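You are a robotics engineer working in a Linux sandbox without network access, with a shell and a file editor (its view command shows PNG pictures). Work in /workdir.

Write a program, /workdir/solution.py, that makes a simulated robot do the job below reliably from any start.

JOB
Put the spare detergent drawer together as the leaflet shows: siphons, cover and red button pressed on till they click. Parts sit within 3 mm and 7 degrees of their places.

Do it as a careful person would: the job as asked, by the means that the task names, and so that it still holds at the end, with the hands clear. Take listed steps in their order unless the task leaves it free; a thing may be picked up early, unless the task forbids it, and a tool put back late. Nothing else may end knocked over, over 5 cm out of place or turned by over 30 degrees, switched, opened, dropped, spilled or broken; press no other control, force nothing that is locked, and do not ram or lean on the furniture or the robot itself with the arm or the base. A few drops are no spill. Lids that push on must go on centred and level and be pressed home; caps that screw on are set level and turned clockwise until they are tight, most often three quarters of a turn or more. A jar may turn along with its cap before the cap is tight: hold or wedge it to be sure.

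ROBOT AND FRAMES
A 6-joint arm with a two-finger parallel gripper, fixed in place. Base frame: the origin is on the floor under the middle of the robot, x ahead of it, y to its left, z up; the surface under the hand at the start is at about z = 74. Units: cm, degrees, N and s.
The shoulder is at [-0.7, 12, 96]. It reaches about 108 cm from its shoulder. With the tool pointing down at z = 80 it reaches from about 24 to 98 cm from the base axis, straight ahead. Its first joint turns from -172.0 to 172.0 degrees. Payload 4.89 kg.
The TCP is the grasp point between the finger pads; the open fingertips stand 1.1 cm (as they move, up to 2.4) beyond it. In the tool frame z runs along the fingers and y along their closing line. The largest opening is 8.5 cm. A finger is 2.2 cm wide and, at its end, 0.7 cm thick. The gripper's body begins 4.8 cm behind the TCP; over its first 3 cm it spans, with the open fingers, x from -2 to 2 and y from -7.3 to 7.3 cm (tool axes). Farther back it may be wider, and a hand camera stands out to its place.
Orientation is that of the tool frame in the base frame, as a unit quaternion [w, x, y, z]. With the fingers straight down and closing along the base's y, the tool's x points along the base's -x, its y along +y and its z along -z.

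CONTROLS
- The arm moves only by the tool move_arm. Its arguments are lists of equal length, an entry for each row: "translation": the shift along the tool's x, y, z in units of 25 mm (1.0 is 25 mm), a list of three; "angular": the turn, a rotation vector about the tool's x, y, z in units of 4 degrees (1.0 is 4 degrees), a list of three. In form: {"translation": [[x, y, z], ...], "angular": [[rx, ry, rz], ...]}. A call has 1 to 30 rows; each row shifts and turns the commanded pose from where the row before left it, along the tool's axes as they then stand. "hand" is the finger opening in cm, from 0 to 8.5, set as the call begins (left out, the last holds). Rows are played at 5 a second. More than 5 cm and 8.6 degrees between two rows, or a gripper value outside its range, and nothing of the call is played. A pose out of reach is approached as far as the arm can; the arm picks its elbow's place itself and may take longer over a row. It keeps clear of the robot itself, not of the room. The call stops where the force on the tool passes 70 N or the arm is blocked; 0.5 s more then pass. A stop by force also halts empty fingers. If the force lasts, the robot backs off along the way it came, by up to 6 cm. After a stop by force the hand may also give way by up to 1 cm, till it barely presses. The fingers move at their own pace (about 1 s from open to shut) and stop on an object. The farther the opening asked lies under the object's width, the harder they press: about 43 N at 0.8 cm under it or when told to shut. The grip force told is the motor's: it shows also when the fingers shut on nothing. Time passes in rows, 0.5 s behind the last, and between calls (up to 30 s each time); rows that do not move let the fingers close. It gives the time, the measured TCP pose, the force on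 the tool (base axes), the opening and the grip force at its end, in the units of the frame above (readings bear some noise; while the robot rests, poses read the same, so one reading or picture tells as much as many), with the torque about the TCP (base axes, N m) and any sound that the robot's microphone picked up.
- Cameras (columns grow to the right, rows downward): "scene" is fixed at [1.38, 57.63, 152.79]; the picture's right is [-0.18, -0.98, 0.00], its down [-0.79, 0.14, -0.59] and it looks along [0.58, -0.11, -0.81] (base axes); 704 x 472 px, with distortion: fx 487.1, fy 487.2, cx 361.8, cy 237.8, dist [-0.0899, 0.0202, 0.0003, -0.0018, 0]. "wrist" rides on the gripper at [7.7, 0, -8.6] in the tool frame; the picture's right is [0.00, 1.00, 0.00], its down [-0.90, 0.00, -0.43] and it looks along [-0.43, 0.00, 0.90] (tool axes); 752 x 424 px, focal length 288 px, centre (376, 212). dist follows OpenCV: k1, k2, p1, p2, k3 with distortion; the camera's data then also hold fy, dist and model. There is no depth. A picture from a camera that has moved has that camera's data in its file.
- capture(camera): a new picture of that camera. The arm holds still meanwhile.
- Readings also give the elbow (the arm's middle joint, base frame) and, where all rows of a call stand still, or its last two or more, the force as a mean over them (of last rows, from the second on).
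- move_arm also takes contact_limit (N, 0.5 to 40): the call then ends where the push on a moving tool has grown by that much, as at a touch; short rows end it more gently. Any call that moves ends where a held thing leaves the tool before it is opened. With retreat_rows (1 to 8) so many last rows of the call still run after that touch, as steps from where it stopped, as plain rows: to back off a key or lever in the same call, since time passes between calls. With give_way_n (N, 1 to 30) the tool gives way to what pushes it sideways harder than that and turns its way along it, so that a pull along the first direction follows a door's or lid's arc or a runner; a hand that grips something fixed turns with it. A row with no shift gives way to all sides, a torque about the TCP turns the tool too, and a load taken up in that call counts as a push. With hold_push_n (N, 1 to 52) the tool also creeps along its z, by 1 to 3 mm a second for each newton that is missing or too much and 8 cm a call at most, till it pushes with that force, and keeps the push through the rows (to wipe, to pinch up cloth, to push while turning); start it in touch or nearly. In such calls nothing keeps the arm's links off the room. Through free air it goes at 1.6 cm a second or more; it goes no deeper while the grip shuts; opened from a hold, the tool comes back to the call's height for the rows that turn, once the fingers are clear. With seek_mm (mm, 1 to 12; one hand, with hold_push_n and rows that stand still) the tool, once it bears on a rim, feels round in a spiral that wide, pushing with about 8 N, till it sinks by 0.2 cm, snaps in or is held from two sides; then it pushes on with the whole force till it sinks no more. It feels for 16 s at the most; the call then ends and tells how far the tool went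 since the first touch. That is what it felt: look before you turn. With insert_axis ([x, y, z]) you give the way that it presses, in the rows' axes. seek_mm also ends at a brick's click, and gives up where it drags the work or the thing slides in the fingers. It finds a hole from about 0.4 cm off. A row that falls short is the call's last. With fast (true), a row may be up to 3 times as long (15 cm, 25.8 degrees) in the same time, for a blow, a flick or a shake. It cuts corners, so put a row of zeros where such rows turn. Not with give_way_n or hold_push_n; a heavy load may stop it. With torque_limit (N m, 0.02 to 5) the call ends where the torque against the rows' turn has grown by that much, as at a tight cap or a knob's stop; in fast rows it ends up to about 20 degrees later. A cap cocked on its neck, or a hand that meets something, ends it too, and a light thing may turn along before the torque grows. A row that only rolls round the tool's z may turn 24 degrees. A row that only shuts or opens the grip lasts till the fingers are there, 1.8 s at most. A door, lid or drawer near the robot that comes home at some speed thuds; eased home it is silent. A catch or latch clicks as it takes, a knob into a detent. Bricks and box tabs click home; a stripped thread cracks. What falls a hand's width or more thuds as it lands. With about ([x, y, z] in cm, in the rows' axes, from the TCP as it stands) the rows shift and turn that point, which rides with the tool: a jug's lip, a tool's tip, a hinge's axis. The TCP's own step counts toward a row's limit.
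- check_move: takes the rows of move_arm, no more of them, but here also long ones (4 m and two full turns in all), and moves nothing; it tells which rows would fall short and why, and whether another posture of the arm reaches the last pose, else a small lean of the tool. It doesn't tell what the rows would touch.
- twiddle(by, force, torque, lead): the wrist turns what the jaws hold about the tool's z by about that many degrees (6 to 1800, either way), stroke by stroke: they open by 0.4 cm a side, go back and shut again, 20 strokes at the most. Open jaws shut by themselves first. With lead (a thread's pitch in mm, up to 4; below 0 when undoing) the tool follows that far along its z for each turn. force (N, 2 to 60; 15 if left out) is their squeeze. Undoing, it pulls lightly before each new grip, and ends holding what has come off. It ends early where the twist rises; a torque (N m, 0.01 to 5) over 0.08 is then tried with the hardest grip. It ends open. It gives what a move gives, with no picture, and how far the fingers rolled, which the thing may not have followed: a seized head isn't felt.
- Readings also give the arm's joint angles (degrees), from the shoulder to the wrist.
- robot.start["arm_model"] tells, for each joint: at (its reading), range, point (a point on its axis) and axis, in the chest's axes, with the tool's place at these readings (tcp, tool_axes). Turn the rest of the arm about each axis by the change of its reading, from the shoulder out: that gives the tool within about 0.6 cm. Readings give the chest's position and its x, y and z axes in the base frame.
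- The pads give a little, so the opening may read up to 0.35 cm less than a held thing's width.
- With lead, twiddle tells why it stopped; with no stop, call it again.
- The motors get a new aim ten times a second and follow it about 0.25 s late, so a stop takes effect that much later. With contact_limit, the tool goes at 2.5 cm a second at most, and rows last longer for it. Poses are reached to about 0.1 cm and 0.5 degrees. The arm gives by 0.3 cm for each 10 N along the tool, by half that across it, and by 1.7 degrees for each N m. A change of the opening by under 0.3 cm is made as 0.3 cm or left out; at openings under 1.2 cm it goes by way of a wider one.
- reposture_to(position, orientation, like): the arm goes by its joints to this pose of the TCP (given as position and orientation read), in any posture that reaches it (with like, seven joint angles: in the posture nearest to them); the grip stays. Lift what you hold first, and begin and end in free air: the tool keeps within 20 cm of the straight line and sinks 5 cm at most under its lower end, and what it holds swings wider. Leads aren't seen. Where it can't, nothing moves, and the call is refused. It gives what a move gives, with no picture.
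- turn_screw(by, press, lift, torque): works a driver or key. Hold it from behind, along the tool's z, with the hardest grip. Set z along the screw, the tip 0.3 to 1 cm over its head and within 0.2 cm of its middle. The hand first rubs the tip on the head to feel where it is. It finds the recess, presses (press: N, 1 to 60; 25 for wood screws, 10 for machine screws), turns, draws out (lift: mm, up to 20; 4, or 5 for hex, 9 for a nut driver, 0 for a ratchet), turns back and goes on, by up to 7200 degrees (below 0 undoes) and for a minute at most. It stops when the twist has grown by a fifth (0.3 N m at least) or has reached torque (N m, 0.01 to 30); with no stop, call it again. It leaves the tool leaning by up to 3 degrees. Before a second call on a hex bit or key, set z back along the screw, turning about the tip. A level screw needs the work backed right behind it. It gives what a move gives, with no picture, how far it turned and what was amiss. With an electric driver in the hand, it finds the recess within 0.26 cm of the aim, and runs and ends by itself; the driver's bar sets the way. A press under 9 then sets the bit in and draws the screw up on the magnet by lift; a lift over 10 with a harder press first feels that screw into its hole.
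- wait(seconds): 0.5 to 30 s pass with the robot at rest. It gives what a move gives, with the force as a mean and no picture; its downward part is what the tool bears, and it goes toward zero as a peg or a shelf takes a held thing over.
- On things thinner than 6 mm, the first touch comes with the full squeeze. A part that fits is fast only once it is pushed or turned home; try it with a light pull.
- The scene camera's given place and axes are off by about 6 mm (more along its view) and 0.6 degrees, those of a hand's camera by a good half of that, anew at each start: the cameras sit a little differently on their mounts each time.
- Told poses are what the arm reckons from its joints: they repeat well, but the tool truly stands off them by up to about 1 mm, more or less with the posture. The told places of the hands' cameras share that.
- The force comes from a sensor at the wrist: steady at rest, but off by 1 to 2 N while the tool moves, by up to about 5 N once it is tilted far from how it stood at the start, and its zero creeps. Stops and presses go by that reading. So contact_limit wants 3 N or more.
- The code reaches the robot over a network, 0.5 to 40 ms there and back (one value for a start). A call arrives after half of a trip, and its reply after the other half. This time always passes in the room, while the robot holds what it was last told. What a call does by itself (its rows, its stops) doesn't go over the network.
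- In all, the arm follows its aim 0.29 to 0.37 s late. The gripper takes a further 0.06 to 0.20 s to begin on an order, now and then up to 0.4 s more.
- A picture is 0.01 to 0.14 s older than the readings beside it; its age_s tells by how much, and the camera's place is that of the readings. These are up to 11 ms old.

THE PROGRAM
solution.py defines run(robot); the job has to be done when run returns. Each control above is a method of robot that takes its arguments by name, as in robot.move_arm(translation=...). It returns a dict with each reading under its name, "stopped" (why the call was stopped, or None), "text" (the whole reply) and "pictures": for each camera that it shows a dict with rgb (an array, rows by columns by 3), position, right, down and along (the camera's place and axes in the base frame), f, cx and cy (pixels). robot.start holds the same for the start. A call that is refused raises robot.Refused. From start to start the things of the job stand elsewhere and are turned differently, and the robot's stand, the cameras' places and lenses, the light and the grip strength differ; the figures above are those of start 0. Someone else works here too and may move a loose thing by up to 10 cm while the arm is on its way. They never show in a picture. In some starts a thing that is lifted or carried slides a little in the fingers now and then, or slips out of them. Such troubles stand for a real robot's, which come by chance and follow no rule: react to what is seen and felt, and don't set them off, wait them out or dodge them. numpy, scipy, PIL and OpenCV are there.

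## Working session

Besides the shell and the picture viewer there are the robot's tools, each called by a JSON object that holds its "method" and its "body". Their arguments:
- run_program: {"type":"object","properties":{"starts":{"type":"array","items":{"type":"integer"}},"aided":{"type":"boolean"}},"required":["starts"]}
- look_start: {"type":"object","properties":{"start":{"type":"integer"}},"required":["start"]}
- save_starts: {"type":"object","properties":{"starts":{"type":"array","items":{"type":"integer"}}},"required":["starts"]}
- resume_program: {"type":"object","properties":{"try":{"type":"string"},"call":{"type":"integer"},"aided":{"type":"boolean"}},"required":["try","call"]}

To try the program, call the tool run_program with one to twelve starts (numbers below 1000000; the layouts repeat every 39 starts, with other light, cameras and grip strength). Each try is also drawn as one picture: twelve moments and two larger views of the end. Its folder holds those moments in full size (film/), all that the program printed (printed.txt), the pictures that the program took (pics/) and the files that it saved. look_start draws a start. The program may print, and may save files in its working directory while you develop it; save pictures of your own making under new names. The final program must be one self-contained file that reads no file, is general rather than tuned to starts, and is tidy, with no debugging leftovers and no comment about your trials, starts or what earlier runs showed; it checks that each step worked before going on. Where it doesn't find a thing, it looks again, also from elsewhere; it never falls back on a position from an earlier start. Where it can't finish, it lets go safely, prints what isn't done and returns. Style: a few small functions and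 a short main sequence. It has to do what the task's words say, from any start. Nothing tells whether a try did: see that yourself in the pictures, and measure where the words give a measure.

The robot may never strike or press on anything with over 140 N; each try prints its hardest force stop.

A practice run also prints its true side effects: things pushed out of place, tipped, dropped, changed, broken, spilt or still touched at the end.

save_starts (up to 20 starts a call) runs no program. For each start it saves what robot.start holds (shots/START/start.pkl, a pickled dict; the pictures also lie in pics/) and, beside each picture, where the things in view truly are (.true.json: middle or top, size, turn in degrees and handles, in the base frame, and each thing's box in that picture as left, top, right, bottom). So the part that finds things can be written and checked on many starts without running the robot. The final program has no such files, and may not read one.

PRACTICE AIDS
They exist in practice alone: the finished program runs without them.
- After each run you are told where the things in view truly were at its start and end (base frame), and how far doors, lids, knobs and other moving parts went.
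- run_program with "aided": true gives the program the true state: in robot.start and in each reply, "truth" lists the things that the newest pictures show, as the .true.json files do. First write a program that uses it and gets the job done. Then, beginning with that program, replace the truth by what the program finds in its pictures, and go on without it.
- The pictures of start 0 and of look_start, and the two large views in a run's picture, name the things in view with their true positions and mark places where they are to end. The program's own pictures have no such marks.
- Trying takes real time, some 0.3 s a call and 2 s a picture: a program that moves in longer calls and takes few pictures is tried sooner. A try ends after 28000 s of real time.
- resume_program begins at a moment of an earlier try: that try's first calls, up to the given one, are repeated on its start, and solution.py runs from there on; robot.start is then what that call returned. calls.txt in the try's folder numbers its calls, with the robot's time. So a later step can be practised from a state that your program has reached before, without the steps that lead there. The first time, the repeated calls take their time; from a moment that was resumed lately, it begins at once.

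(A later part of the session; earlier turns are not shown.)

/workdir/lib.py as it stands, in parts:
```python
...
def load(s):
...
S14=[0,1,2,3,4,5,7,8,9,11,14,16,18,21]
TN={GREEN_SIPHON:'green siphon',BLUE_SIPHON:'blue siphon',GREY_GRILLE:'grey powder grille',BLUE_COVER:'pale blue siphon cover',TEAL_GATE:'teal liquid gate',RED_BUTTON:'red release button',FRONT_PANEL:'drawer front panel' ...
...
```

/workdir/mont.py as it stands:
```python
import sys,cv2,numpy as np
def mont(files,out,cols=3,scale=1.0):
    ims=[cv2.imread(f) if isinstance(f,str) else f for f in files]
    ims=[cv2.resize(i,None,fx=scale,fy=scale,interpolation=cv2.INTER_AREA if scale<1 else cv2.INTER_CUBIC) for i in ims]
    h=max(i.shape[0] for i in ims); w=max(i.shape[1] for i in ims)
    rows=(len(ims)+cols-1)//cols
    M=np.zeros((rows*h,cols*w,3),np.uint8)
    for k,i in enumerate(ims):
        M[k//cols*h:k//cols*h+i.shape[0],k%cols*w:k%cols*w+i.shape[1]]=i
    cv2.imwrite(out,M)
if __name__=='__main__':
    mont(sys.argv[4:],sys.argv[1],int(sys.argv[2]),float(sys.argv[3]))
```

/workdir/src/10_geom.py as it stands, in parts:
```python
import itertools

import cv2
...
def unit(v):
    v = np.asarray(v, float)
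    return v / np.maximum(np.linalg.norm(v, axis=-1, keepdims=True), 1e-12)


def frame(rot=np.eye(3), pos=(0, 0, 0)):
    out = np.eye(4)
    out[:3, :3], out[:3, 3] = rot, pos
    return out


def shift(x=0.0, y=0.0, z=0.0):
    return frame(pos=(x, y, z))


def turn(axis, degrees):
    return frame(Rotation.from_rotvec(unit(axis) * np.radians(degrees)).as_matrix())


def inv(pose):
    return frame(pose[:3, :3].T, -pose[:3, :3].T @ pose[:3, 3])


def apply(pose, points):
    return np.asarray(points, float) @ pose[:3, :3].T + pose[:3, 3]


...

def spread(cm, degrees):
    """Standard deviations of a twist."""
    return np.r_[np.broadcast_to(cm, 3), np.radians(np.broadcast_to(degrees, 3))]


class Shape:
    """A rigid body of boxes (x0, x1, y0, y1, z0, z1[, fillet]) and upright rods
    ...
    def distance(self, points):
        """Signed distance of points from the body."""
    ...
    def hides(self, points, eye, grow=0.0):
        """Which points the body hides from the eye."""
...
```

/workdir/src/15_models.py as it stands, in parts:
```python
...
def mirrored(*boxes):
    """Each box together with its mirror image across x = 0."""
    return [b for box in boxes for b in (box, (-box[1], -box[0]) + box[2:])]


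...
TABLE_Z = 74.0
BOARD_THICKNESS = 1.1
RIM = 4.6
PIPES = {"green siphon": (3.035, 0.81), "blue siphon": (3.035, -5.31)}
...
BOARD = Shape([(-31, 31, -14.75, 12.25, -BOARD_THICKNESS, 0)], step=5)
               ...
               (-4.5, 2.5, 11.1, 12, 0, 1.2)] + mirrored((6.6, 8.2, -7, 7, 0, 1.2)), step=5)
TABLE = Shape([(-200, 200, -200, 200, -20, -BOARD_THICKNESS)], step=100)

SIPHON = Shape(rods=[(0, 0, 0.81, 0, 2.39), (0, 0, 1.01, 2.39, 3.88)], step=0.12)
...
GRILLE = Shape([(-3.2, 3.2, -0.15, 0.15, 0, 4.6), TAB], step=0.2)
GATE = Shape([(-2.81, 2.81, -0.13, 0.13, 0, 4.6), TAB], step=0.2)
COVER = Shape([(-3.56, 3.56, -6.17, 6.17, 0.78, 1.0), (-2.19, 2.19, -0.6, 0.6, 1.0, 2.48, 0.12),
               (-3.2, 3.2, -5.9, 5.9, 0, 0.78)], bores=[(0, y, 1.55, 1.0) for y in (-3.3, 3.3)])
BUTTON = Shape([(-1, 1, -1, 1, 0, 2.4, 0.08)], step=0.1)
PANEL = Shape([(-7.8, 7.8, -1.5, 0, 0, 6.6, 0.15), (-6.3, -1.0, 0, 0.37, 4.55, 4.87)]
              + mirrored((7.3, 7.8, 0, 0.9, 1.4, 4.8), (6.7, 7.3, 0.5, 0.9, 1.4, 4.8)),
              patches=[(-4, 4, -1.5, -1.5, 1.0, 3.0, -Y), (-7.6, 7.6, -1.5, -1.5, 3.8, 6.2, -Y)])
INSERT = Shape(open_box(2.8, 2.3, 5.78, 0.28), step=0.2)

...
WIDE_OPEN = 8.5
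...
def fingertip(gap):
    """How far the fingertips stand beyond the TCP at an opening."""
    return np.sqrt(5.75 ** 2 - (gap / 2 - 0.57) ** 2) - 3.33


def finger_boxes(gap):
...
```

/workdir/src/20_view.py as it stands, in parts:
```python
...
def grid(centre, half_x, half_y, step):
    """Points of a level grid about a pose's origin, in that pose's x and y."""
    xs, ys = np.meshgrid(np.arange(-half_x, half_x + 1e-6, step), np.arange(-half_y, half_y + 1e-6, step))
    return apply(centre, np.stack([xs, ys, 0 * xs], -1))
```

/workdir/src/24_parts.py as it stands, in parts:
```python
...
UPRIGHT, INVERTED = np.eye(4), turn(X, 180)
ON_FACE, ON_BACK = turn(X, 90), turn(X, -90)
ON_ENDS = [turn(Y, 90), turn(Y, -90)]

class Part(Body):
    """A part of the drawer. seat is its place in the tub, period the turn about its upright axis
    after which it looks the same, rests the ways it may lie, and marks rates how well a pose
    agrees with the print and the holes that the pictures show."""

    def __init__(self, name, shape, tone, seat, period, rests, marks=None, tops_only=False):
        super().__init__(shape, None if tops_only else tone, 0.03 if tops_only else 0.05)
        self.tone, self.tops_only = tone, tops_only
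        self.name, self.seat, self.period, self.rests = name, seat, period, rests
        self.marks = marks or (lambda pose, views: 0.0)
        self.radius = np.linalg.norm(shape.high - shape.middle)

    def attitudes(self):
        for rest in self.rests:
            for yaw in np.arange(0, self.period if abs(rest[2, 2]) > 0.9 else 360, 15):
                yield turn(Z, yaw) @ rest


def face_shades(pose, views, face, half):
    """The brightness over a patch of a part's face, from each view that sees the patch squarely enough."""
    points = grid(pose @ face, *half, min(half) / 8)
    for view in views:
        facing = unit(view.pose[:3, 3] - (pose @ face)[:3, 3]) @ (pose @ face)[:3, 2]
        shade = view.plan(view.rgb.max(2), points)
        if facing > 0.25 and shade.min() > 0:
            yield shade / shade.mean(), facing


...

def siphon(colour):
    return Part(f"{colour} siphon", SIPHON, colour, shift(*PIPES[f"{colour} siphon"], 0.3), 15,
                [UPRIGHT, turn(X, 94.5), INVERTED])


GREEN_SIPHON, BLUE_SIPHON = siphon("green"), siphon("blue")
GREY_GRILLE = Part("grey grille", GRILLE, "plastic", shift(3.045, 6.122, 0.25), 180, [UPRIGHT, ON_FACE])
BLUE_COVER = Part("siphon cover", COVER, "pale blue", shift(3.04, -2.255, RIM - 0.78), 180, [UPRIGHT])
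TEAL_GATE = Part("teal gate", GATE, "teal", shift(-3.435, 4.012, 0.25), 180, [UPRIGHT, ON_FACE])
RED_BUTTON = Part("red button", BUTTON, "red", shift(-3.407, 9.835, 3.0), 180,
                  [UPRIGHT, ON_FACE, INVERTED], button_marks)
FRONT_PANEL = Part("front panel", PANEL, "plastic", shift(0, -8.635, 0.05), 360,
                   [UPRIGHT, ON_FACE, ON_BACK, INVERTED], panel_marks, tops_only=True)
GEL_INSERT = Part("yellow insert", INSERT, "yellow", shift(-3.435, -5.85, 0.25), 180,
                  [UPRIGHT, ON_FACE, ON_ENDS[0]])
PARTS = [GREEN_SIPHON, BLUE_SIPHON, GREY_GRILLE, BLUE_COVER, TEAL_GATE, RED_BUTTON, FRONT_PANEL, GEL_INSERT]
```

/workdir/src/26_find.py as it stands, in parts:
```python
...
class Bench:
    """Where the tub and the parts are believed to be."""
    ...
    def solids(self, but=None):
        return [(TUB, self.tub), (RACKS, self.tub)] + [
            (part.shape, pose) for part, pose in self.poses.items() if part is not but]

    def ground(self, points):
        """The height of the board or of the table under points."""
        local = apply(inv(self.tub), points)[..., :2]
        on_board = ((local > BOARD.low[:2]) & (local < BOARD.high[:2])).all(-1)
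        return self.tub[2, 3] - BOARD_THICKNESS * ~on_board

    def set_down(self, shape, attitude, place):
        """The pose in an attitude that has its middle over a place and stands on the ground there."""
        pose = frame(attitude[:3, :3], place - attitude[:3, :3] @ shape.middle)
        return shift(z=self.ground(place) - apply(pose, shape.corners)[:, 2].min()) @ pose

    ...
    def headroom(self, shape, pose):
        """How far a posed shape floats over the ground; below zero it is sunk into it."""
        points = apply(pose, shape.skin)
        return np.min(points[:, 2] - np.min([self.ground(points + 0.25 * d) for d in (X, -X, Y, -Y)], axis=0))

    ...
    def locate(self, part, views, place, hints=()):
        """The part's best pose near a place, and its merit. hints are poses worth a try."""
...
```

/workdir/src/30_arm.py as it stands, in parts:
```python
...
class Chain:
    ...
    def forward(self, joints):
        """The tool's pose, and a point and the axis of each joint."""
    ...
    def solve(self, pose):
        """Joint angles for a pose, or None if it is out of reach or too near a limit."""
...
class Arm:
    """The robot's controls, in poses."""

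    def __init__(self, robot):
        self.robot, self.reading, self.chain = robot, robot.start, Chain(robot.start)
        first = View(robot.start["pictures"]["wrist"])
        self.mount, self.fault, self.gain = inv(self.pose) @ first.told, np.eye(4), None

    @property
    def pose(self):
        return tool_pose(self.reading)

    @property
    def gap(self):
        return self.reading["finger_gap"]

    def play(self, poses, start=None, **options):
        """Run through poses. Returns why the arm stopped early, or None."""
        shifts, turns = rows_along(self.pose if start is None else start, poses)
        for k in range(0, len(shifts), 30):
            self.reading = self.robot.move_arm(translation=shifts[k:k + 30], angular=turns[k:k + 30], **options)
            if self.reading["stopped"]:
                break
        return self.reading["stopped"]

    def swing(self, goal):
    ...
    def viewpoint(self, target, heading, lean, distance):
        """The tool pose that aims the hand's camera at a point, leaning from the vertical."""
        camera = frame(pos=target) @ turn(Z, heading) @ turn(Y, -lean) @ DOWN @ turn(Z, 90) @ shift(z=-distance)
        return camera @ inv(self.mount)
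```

View /workdir/tmp/a.png

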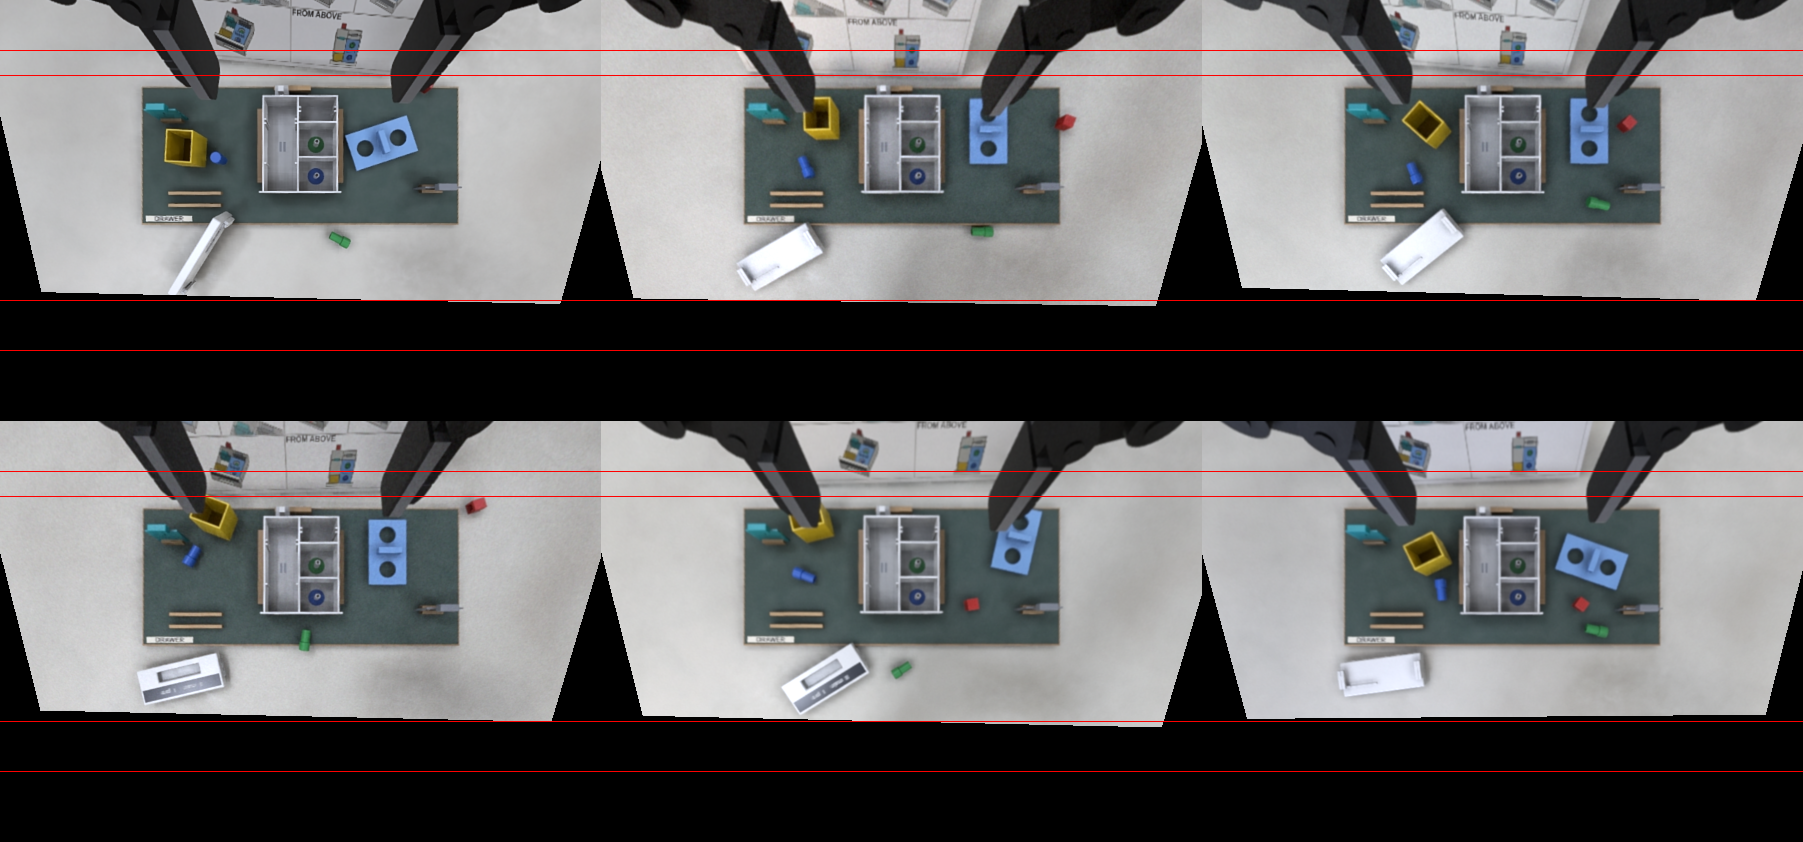

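```bash
cd /workdir && python - <<'E'
s=open('src/15_models.py').read()
s=s.replace('''TABLE = Shape([(-200, 200, -200, 200, -20, -BOARD_THICKNESS)], step=100)
''','''LEAFLET, LEAFLET_PLACE = Shape([(-30, 25, 0, 20, 0, 32)], step=50), shift(0, 14.5, -BOARD_THICKNESS) @ turn(X, -31)
''')
s=s.replace('''INSERT = Shape''','''POCKETED_PANEL = Shape([(-7.8, 7.8, -1.5, 0, 0, 1.0), (-7.8, 7.8, -1.5, 0, 3.0, 6.6), (-4, 4, -0.3, 0, 1, 3)]
                       + mirrored((4, 7.8, -1.5, 0, 1, 3)) + [tuple(box.ravel()) for box in PANEL.boxes[1:]], step=5)
INSERT = Shape''')
s+='''

@functools.cache
def hand_cloud(gap):
    """The hand as points with radii: the fingers' surfaces, the body, the camera and the wrist."""
    points = []
    for box, step in zip(finger_boxes(gap), itertools.cycle((0.38, 0.56, 0.76, 1.0, 1.4))):
        spans = np.reshape(box, (3, 2))
        full = np.array(list(itertools.product(*(np.linspace(a, b, int((b - a) / step) + 2) for a, b in spans))))
        skin = full[np.isclose(full[:, :, None], spans).any((1, 2))]
        points.append(np.c_[skin, np.full(len(skin), 0.3 * (step - 0.38))])
    balls = [(0, 0, -7, 2.5), (0, 0, -11, 4.6), (0, 0, -15, 4.6), (0, 0, -19, 5), (0, 0, -24, 6), (4, 0, -10, 2.8)]
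    return np.vstack(points + [balls, [(7.7, y, -9.9, 3.3) for y in (-1, 1)]])
'''
open('src/15_models.py','w').write(s)
s=open('src/10_geom.py').read()
s=s.replace('import itertools\n','import functools\nimport itertools\nfrom collections import namedtuple\n')
s=s.replace('''def spread(''','''def tilt(pose):
    """The angle in degrees between a pose's z axis and straight up."""
    return np.degrees(np.arccos(np.clip(pose[2, 2], -1, 1)))


def spread(''')
open('src/10_geom.py','w').write(s)

s=open('src/24_parts.py').read()
a=s.index('class Part'); b=s.index('def face_shades')
s=s[:a]+'''# A place to hold a part: its middle, the closing line, the width, how far the fingertips may
# pass the middle (best first), and a cost for using it.
Grip = namedtuple("Grip", "middle axis width depths cost")


class Part(Body):
    """A part of the drawer.

    seat is its place in the tub, entry the height over the seat at which it starts to go in,
    period the turn about its upright axis after which it is the same, and rests the ways it may lie.
    marks rates a pose by the print and holes in the pictures; presses are points to push it home at."""

    def __init__(self, name, shape, tone, seat, entry, period, rests, grips, presses=(), marks=None, solid=None):
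        self.tone, self.tops_only = tone, shape is PANEL
        super().__init__(shape, None if self.tops_only else tone, 0.03 if self.tops_only else 0.05)
        self.name, self.seat, self.entry, self.period, self.rests = name, seat, entry, period, rests
        self.grips, self.presses, self.solid = grips, presses, solid or shape
        self.marks = marks or (lambda pose, views: 0.0)
        self.radius = np.linalg.norm(shape.high - shape.middle)
        self.twins = [turn(Z, yaw) for yaw in range(0, 360, period)]

    def attitudes(self):
        for rest in self.rests:
            for yaw in np.arange(0, self.period if abs(rest[2, 2]) > 0.9 else 360, 15):
                yield turn(Z, yaw) @ rest


'''+s[b:]
a=s.index('def siphon')
s=s[:a]+'''def siphon(colour):
    grips = [Grip((0, 0, 3.1), turn(Z, yaw)[:3, 0], 2.02, (0.9, 0.65, 0.45), 0) for yaw in range(0, 180, 15)]
    return Part(f"{colour} siphon", SIPHON, colour, shift(*PIPES[f"{colour} siphon"], 0.3), 2.8, 15,
                [UPRIGHT, turn(X, 86), INVERTED], grips, [(0, 0, 3.88)])


def slide(name, shape, tone, x, y):
    grips = [Grip((0, 0, 5.3), Y, 1.22, (0.7, 0.45), 0), Grip((0, 0, 5.3), X, 3.2, (0.7, 0.45, 0.3), 1)]
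    return Part(name, shape, tone, shift(x, y, 0.25), RIM - 0.25, 180, [UPRIGHT, ON_FACE], grips)


GREEN_SIPHON, BLUE_SIPHON = siphon("green"), siphon("blue")
GREY_GRILLE = slide("grey grille", GRILLE, "plastic", 3.045, 6.122)
TEAL_GATE = slide("teal gate", GATE, "teal", -3.435, 4.012)
BLUE_COVER = Part("siphon cover", COVER, "pale blue", shift(3.04, -2.255, RIM - 0.78), 0.78, 180, [UPRIGHT],
                  [Grip((0, 0, 1.9), Y, 1.2, (0.65, 0.45), 0), Grip((0, 0, 1.9), X, 4.38, (0.65, 0.45), 1)],
                  [(0, 0, 2.48)])
RED_BUTTON = Part("red button", BUTTON, "red", shift(-3.407, 9.835, 3.0), 1.4, 180, [UPRIGHT, ON_FACE, INVERTED],
                  [Grip((0, 0, 1.6), axis, 2.0, (0.8, 0.6, 0.4, 0.0), 0) for axis in (X, Y)],
                  [(0, 0, 2.4)], button_marks)
FRONT_PANEL = Part("front panel", PANEL, "plastic", shift(0, -8.635, 0.05), RIM - 1.45, 360,
                   [UPRIGHT, ON_FACE, ON_BACK, INVERTED],
                   [Grip((x, -0.75, 5.8), Y, 1.5, (0.7, 0.5), abs(x) / 4) for x in (0.5, -3, 3)]
                   + [Grip((x, 0.55, 3.1), X, 1.1, (0.45, 0.3, 0.2), 0.5) for x in (-7.25, 7.25)]
                   + [Grip((x, -1.2, 2.0), X, 3.8, (0.45, 0.3, 0.2), 0.5) for x in (-5.9, 5.9)]
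                   + [Grip((x, -0.75, 3.3), Z, 6.6, (0.55, 0.4), abs(x) / 4) for x in (0, -3, 3)],
                   marks=panel_marks, solid=POCKETED_PANEL)
GEL_INSERT = Part("yellow insert", INSERT, "yellow", shift(-3.435, -5.85, 0.25), RIM - 0.25, 180,
                  [UPRIGHT, ON_FACE, ON_ENDS[0]],
                  [Grip((0, 0, 5.1), X, 5.6, (0.9, 0.5), 0), Grip((0, 0, 5.1), Y, 4.6, (0.9, 0.5), 0)])
PARTS = [GREEN_SIPHON, BLUE_SIPHON, GREY_GRILLE, BLUE_COVER, TEAL_GATE, RED_BUTTON, FRONT_PANEL, GEL_INSERT]
'''
open('src/24_parts.py','w').write(s)
E
cat > src/40_plan.py <<'E'
# ---------------------------------------------------------------- planning

# How to take a part (the tool's pose in the part's frame, the width held, the opening to come with)
# and where to put it.
Plan = namedtuple("Plan", "grasp width opening target")
ROOMY = 1.0
STEEPEST = 62


def room(cloud, solids):
    """The least distance between points with radii and posed shapes, up to ROOMY."""
    least = ROOMY
    for shape, pose in solids:
        local = apply(inv(pose), cloud[:, :3])
        near = shape.near(local, cloud[:, 3:] + least)
        if near.any():
            least = min(least, (shape.distance(local[near]) - cloud[near, 3]).min())
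    return least


def placed(cloud, pose):
    return np.c_[apply(pose, cloud[:, :3]), cloud[:, 3]]


class Planner:
    """Chooses grasps, places and viewpoints that the arm reaches without touching anything."""

    def __init__(self, arm, bench):
        self.arm, self.bench, self.solved = arm, bench, {}

    def joints(self, tool):
        """The joint angles for a pose if it is in reach with the wrist well over the table."""
        key = tuple(np.round(np.r_[tool[:3, 3], 20 * tool[:3, :3].ravel()]))
        if key not in self.solved:
            joints = self.arm.chain.solve(tool)
            fine = joints is not None and self.arm.chain.forward(joints)[1][3:6, 2].min() > TABLE_Z + 13
            self.solved[key] = joints if fine else None
        return self.solved[key]

    def crowding(self, tool, gaps, but=None):
        """A cost for how near the hand comes to things, the ground and the leaflet; infinite if it touches."""
        cloud = placed(np.vstack([hand_cloud(round(gap, 1)) for gap in gaps]), tool)
        height = (cloud[:, 2] - cloud[:, 3] - self.bench.ground(cloud[:, :3], 0.15)).min()
        free = room(cloud, self.bench.solids(but)) if height > 0.1 else 0
        leaflet = room(cloud, [(LEAFLET, self.bench.tub @ LEAFLET_PLACE)]) if free > 0.08 else -9
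        return np.inf if leaflet < -3 else 0.3 / free - 0.3 + 0.02 / height + 0.6 * (ROOMY - leaflet)

    def grasps(self, part, pose):
        """Ways to hold a part that lies at a pose, as (cost, grasp, width), cheapest first."""
        found = []
        for grip, sign, angle in itertools.product(part.grips, (1, -1), range(0, 360, 15)):
            closing = sign * np.asarray(grip.axis)
            slope = abs(pose[2, :3] @ closing)
            first = -Z if abs(closing[2]) < 0.5 else Y
            hand = frame(np.c_[np.cross(closing, first), closing, first], grip.middle) @ turn(Y, angle)
            lean = 180 - tilt(pose @ hand)
            if slope > 0.35 or lean > STEEPEST:
                continue
            for (rank, depth), side in itertools.product(enumerate(grip.depths), (0, -0.55, 0.55)[:1 + 2 * (lean > 20)]):
                cost = grip.cost + 0.35 * rank + 0.1 * bool(side) + (lean / 40) ** 2 + 4 * slope + 0.2 * bool(angle % 90)
                found.append((cost, hand @ shift(side, 0, depth - fingertip(grip.width)), grip.width))
        return sorted(found, key=lambda f: f[0])

    def openings(self, part, pose, grasp, width):
        """The best opening to come with for a grasp, and its cost."""
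        best = (np.inf, None)
        for spare, cost in ((1.4, 0), (0.7, 0.5)):
            gap = min(width + spare, WIDE_OPEN)
            if best[0] > cost and room(placed(hand_cloud(round(gap, 1)), grasp), [(part.solid, UPRIGHT)]) > 0.1:
                best = min(best, (cost + self.crowding(pose @ grasp, (width, gap), part), gap), key=lambda b: b[0])
        return best

    def transfer(self, part, targets, steepest=STEEPEST):
        """The best plan to bring a part to one of the targets, or None."""
        pose, best, plan = self.bench.poses[part], 12.0, None
        for cost, grasp, width in self.grasps(part, pose):
            if cost >= best:
                break
            near = [target for target in targets if 180 - tilt(target @ grasp) <= steepest]
            start = self.joints(pose @ grasp) if near else None
            if start is None or self.joints(shift(z=9) @ pose @ grasp) is None:
                continue
            taking, opening = self.openings(part, pose, grasp, width)
            for target in near:
                total = cost + taking + ((180 - tilt(target @ grasp)) / 40) ** 2
                end = self.joints(target @ grasp) if total < best else None
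                total += np.inf if end is None else np.abs(end - start).sum() / 600 + (end[6] / 170) ** 4
                if total < best:
                    total += self.crowding(target @ grasp, (width, width + 0.7), part)
                if total < best:
                    best, plan = total, Plan(grasp, width, opening, target)
        return plan

    def to_seat(self, part, steepest):
        seat = self.bench.tub @ part.seat @ shift(z=0.2 * part.entry)
        return self.transfer(part, [seat @ twin for twin in part.twins], steepest)

    def free_spot(self, part):
        """The roomiest place on the table in front of the board."""
        spots = grid(self.bench.tub @ shift(0, -23, 0), 24, 2, 2).reshape(-1, 3)
        free = np.min([shape.distance(apply(inv(pose), spots)) for shape, pose in self.bench.solids(part)], axis=0)
        off_reach = np.abs(np.linalg.norm(spots[:, :2] - self.arm.chain.points[0, :2], axis=1) - 58)
        return spots[np.argmax(np.minimum(free, part.radius + 14) - 0.25 * off_reach)]

    def to_free_spot(self, part, attitude):
        spot = self.free_spot(part)
        return self.transfer(part, [self.bench.set_down(part.shape, turn(Z, yaw) @ attitude, spot)
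                                    for yaw in range(0, 360, 30)])

    def viewpoints(self, place, distance, count, leans=(28, 42), points=None, but=None):
        """Poses from which to look at a place from well apart, with the points hidden as little as may be."""
        points = place[None] if points is None else points
        now, options, chosen = np.array(self.arm.reading["joint angles"]), [], []
        for heading, (rank, lean) in itertools.product(range(0, 360, 20), enumerate(leans)):
            tool = self.arm.viewpoint(place, heading, lean, distance)
            joints = self.joints(tool)
            if joints is None or apply(tool, hand_cloud(WIDE_OPEN)[:, :3])[:, 2].min() < self.bench.safe_height:
                continue
            eye = (tool @ self.arm.mount)[:3, 3]
            hidden = np.any([shape.hides(apply(inv(pose), points), apply(inv(pose), eye))
                             for shape, pose in self.bench.solids(but)], axis=0)
            cost = 4 * hidden.mean() + 0.5 * rank + np.abs(joints - now).sum() / 500 + (joints[6] / 150) ** 2
            options.append((cost + 2 * self.crowding(tool, (WIDE_OPEN,)), unit(eye - place), tool))
        while options and len(chosen) < count:
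            chosen.append(min(options, key=lambda o: o[0] + sum(
                4 * max(0, 0.65 - np.linalg.norm(o[1] - other[1])) / 0.65 for other in chosen)))
            options = [o for o in options if o is not chosen[-1] and np.isfinite(o[0])]
        return [tool for cost, _, tool in chosen if np.isfinite(cost)]
E
python - <<'E'
s=open('/workdir/src/26_find.py').read()
s=s.replace('''    def ground(self, points):
        """The height of the board or of the table under points."""
        local = apply(inv(self.tub), points)[..., :2]
        on_board = ((local > BOARD.low[:2]) & (local < BOARD.high[:2])).all(-1)
''','''    @property
    def safe_height(self):
        """The height that clears whatever may stand on the board."""
        return self.tub[2, 3] + PANEL.high[2] + 1.2

    def ground(self, points, margin=0.0):
        """The height of the board, taken wider by a margin, or else of the table under points."""
        local = apply(inv(self.tub), points)[..., :2]
        on_board = ((local > BOARD.low[:2] - margin) & (local < BOARD.high[:2] + margin)).all(-1)
''')
s=s.replace('''np.min([self.ground(points + 0.25 * d) for d in (X, -X, Y, -Y)], axis=0))''','self.ground(points, -0.25))')
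open('/workdir/src/26_find.py','w').write(s)
E
cat > t14.py <<'E'
from lib import *
import time,tr
def true_pose(part,t):
    R=turn(Z,t['yaw']); tl=t.get('tilt',0)
    return R,tl
cal=pickle.load(open('tmp/cal.pkl','rb'))
import os
B=pickle.load(open('tmp/B.pkl','rb')) if os.path.exists('tmp/B.pkl') else {}
for s in [int(a) for a in sys.argv[1:]] or S14:
    st,arm,V,T=load(s)
    for v in V.values(): v.pose=v.told@cal[s][1]
    b=Bench(cal[s][0]); sur=[V[k] for k in V if k[:3] in('sur','ove')]
    if s not in B:
        for part in [GREEN_SIPHON,BLUE_SIPHON,BLUE_COVER,TEAL_GATE,RED_BUTTON,GEL_INSERT,GREY_GRILLE,FRONT_PANEL]:
            cl=[V[k] for k in V if k[:-1]==TN[part]] or sur
            b.poses[part]=b.locate(part,cl,np.array(T[TN[part]]['centre']))[0]
        B[s]={p.name:x for p,x in b.poses.items()}; pickle.dump(B,open('tmp/B.pkl','wb'))
    b.poses={p:B[s][p.name] for p in PARTS}
    pl=Planner(arm,b); out=[]
    for part in PARTS:
        t0=time.time(); pose=b.poses[part]
        if part.period==15:
            pose=b.poses[part]=pose@turn(Z,np.degrees(np.arctan2(-pose[2,0],pose[2,1])))
        kind='seat'; p=pl.to_seat(part,5)
        if p is None: kind='UP'; p=pl.to_free_spot(part,UPRIGHT)
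        if p is None: kind='SHIFT'; p=pl.to_free_spot(part,min(part.rests,key=lambda r:np.linalg.norm(r[2,:3]-pose[2,:3])))
        out.append(f'{part.name.split()[-1][:4]}:'+('NONE' if p is None else f'{kind} w{p.width:.1f}+{p.opening-p.width:.1f} {180-tilt(pose@p.grasp):.0f}')+f' {time.time()-t0:.0f}s')
        b.poses[part]=b.tub@part.seat
    print(s,' | '.join(out))
E
python t14.py
```

```text
0 siph:UP w2.0+1.4 56 0s | siph:seat w2.0+1.4 1 0s | gril:seat w1.2+1.4 2 0s | cove:seat w1.2+1.4 0 0s | gate:seat w1.2+1.4 1 0s | butt:seat w2.0+1.4 1 0s | pane:seat w1.5+1.4 6 0s | inse:seat w5.6+1.4 0 0s
1 siph:UP w2.0+1.4 42 0s | siph:SHIFT w2.0+1.4 3 0s | gril:seat w1.2+1.4 1 0s | cove:seat w1.2+1.4 0 0s | gate:seat w1.2+1.4 2 0s | butt:seat w2.0+1.4 2 0s | pane:seat w1.5+1.4 1 0s | inse:seat w5.6+1.4 0 0s
2 siph:UP w2.0+1.4 42 0s | siph:UP w2.0+1.4 42 0s | gril:seat w1.2+1.4 3 0s | cove:seat w1.2+1.4 0 0s | gate:seat w1.2+1.4 2 0s | butt:SHIFT w2.0+1.4 15 0s | pane:UP w3.8+1.4 31 0s | inse:seat w5.6+1.4 0 0s
3 siph:SHIFT w2.0+0.7 18 1s | siph:UP w2.0+1.4 43 0s | gril:seat w1.2+1.4 2 0s | cove:seat w1.2+1.4 0 0s | gate:seat w1.2+1.4 0 0s | butt:seat w2.0+1.4 2 0s | pane:seat w1.5+1.4 7 0s | inse:seat w5.6+1.4 0 0s
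4 siph:SHIFT w2.0+1.4 19 1s | siph:SHIFT w2.0+0.7 4 1s | gril:seat w1.2+1.4 2 0s | cove:seat w1.2+1.4 1 0s | gate:seat w1.2+1.4 1 0s | butt:seat w2.0+1.4 2 0s | pane:UP w1.1+1.4 30 0s | inse:seat w5.6+1.4 0 0s
5 siph:SHIFT w2.0+1.4 18 0s | siph:NONE 1s | gril:seat w1.2+1.4 2 0s | cove:seat w1.2+1.4 0 0s | gate:seat w1.2+1.4 2 0s | butt:seat w2.0+1.4 1 0s | pane:seat w1.5+1.4 0 0s | inse:seat w5.6+1.4 0 0s
7 siph:UP w2.0+1.4 42 0s | siph:UP w2.0+1.4 28 0s | gril:seat w1.2+1.4 0 0s | cove:UP w1.2+1.4 15 0s | gate:seat w1.2+1.4 3 0s | butt:seat w2.0+1.4 2 0s | pane:SHIFT w1.1+1.4 11 0s | inse:seat w5.6+1.4 0 0s
8 siph:UP w2.0+1.4 43 1s | siph:NONE 1s | gril:seat w1.2+1.4 2 0s | cove:seat w1.2+1.4 0 0s | gate:seat w1.2+1.4 1 0s | butt:seat w2.0+1.4 1 0s | pane:SHIFT w3.8+1.4 48 1s | inse:seat w5.6+1.4 0 0s
9 siph:UP w2.0+1.4 43 0s | siph:UP w2.0+1.4 28 0s | gril:seat w1.2+1.4 1 0s | cove:seat w1.2+1.4 0 0s | gate:seat w1.2+1.4 1 0s | butt:seat w2.0+1.4 1 0s | pane:UP w1.1+1.4 34 0s | inse:seat w5.6+1.4 0 0s
11 siph:SHIFT w2.0+0.7 48 1s | siph:SHIFT w2.0+1.4 4 1s | gril:seat w1.2+1.4 2 0s | cove:seat w1.2+1.4 0 0s | gate:seat w1.2+1.4 1 0s | butt:seat w2.0+1.4 1 0s | pane:seat w1.5+1.4 0 0s | inse:seat w5.6+1.4 0 0s
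14 siph:UP w2.0+1.4 44 0s | siph:UP w2.0+1.4 29 0s | gril:seat w1.2+1.4 2 0s | cove:seat w1.2+1.4 0 0s | gate:seat w1.2+1.4 2 0s | butt:seat w2.0+1.4 2 0s | pane:UP w3.8+1.4 34 1s | inse:seat w5.6+1.4 0 0s
16 siph:UP w2.0+1.4 41 1s | siph:NONE 1s | gril:seat w1.2+1.4 1 0s | cove:seat w1.2+1.4 0 0s | gate:seat w1.2+1.4 1 0s | butt:UP w2.0+1.4 16 0s | pane:seat w1.5+1.4 7 0s | inse:seat w5.6+1.4 0 0s
18 siph:NONE 1s | siph:UP w2.0+1.4 41 0s | gril:seat w1.2+1.4 1 0s | cove:seat w1.2+1.4 0 0s | gate:seat w1.2+1.4 1 0s | butt:UP w2.0+1.4 20 0s | pane:UP w1.1+1.4 34 0s | inse:seat w5.6+1.4 0 0s
21 siph:SHIFT w2.0+1.4 4 1s | siph:UP w2.0+1.4 44 0s | gril:seat w1.2+1.4 2 0s | cove:seat w1.2+1.4 0 0s | gate:seat w1.2+1.4 1 0s | butt:UP w2.0+1.4 29 0s | pane:UP w1.1+1.4 30 0s | inse:seat w5.6+1.4 0 0s
```

```bash
cd /workdir && python - <<'E'
s=open('src/24_parts.py').read()
s=s.replace('''for yaw in range(0, 180, 15)]
''','''for yaw in range(0, 180, 15)]
    grips.append(Grip((0, 0, 1.94), Z, 3.88, (0.6, 0.3, 0.0), 1))
''')
s=s.replace('''for axis in (X, Y)],''','''for axis in (X, Y)]
                  + [Grip((0, 0, 1.2), Z, 2.4, (0.6, 0.3, 0.0), 1)],''')
open('src/24_parts.py','w').write(s)
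s=open('src/40_plan.py').read()
s=s.replace('''(0, -0.55, 0.55)[:1 + 2 * (lean > 20)]):
                cost = grip.cost + 0.35 * rank + 0.1 * bool(side) + (lean / 40) ** 2 + 4 * slope + 0.2 * bool(angle % 90)
''','''(0, -0.55, 0.55)):
                cost = grip.cost + 0.35 * rank + (lean / 40) ** 2 + 4 * slope + 0.2 * bool(angle % 90)
                cost += bool(side) * (0.1 if lean > 20 else 0.8)
''')
open('src/40_plan.py','w').write(s)
E
python t14.py 3 4 5 8 11 16 18 | cut -c1-70
```

```text
3 siph:SHIFT w3.9+1.4 3 1s | siph:UP w2.0+1.4 43 1s | gril:seat w1.2+1
4 siph:SHIFT w2.0+1.4 4 1s | siph:SHIFT w2.0+0.7 4 1s | gril:seat w1.2
5 siph:SHIFT w2.0+1.4 18 0s | siph:SHIFT w3.9+1.4 2 1s | gril:seat w1.
8 siph:UP w2.0+1.4 43 1s | siph:SHIFT w3.9+1.4 15 1s | gril:seat w1.2+
11 siph:SHIFT w3.9+1.4 3 1s | siph:SHIFT w2.0+1.4 4 1s | gril:seat w1.
16 siph:UP w2.0+1.4 41 1s | siph:NONE 2s | gril:seat w1.2+1.4 1 0s | c
18 siph:SHIFT w3.9+1.4 2 1s | siph:UP w2.0+1.4 41 1s | gril:seat w1.2+
```

```bash
cd /workdir && cat > t15.py <<'E'
from lib import *
st,arm,V,T=load(16)
mont([np.clip(V[k].rgb[...,::-1]*300,0,255).astype(np.uint8) for k in('blue siphon0','blue siphon1')],'tmp/a.png',2,1)
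E
python t15.py && echo ok
```

```text
ok
```

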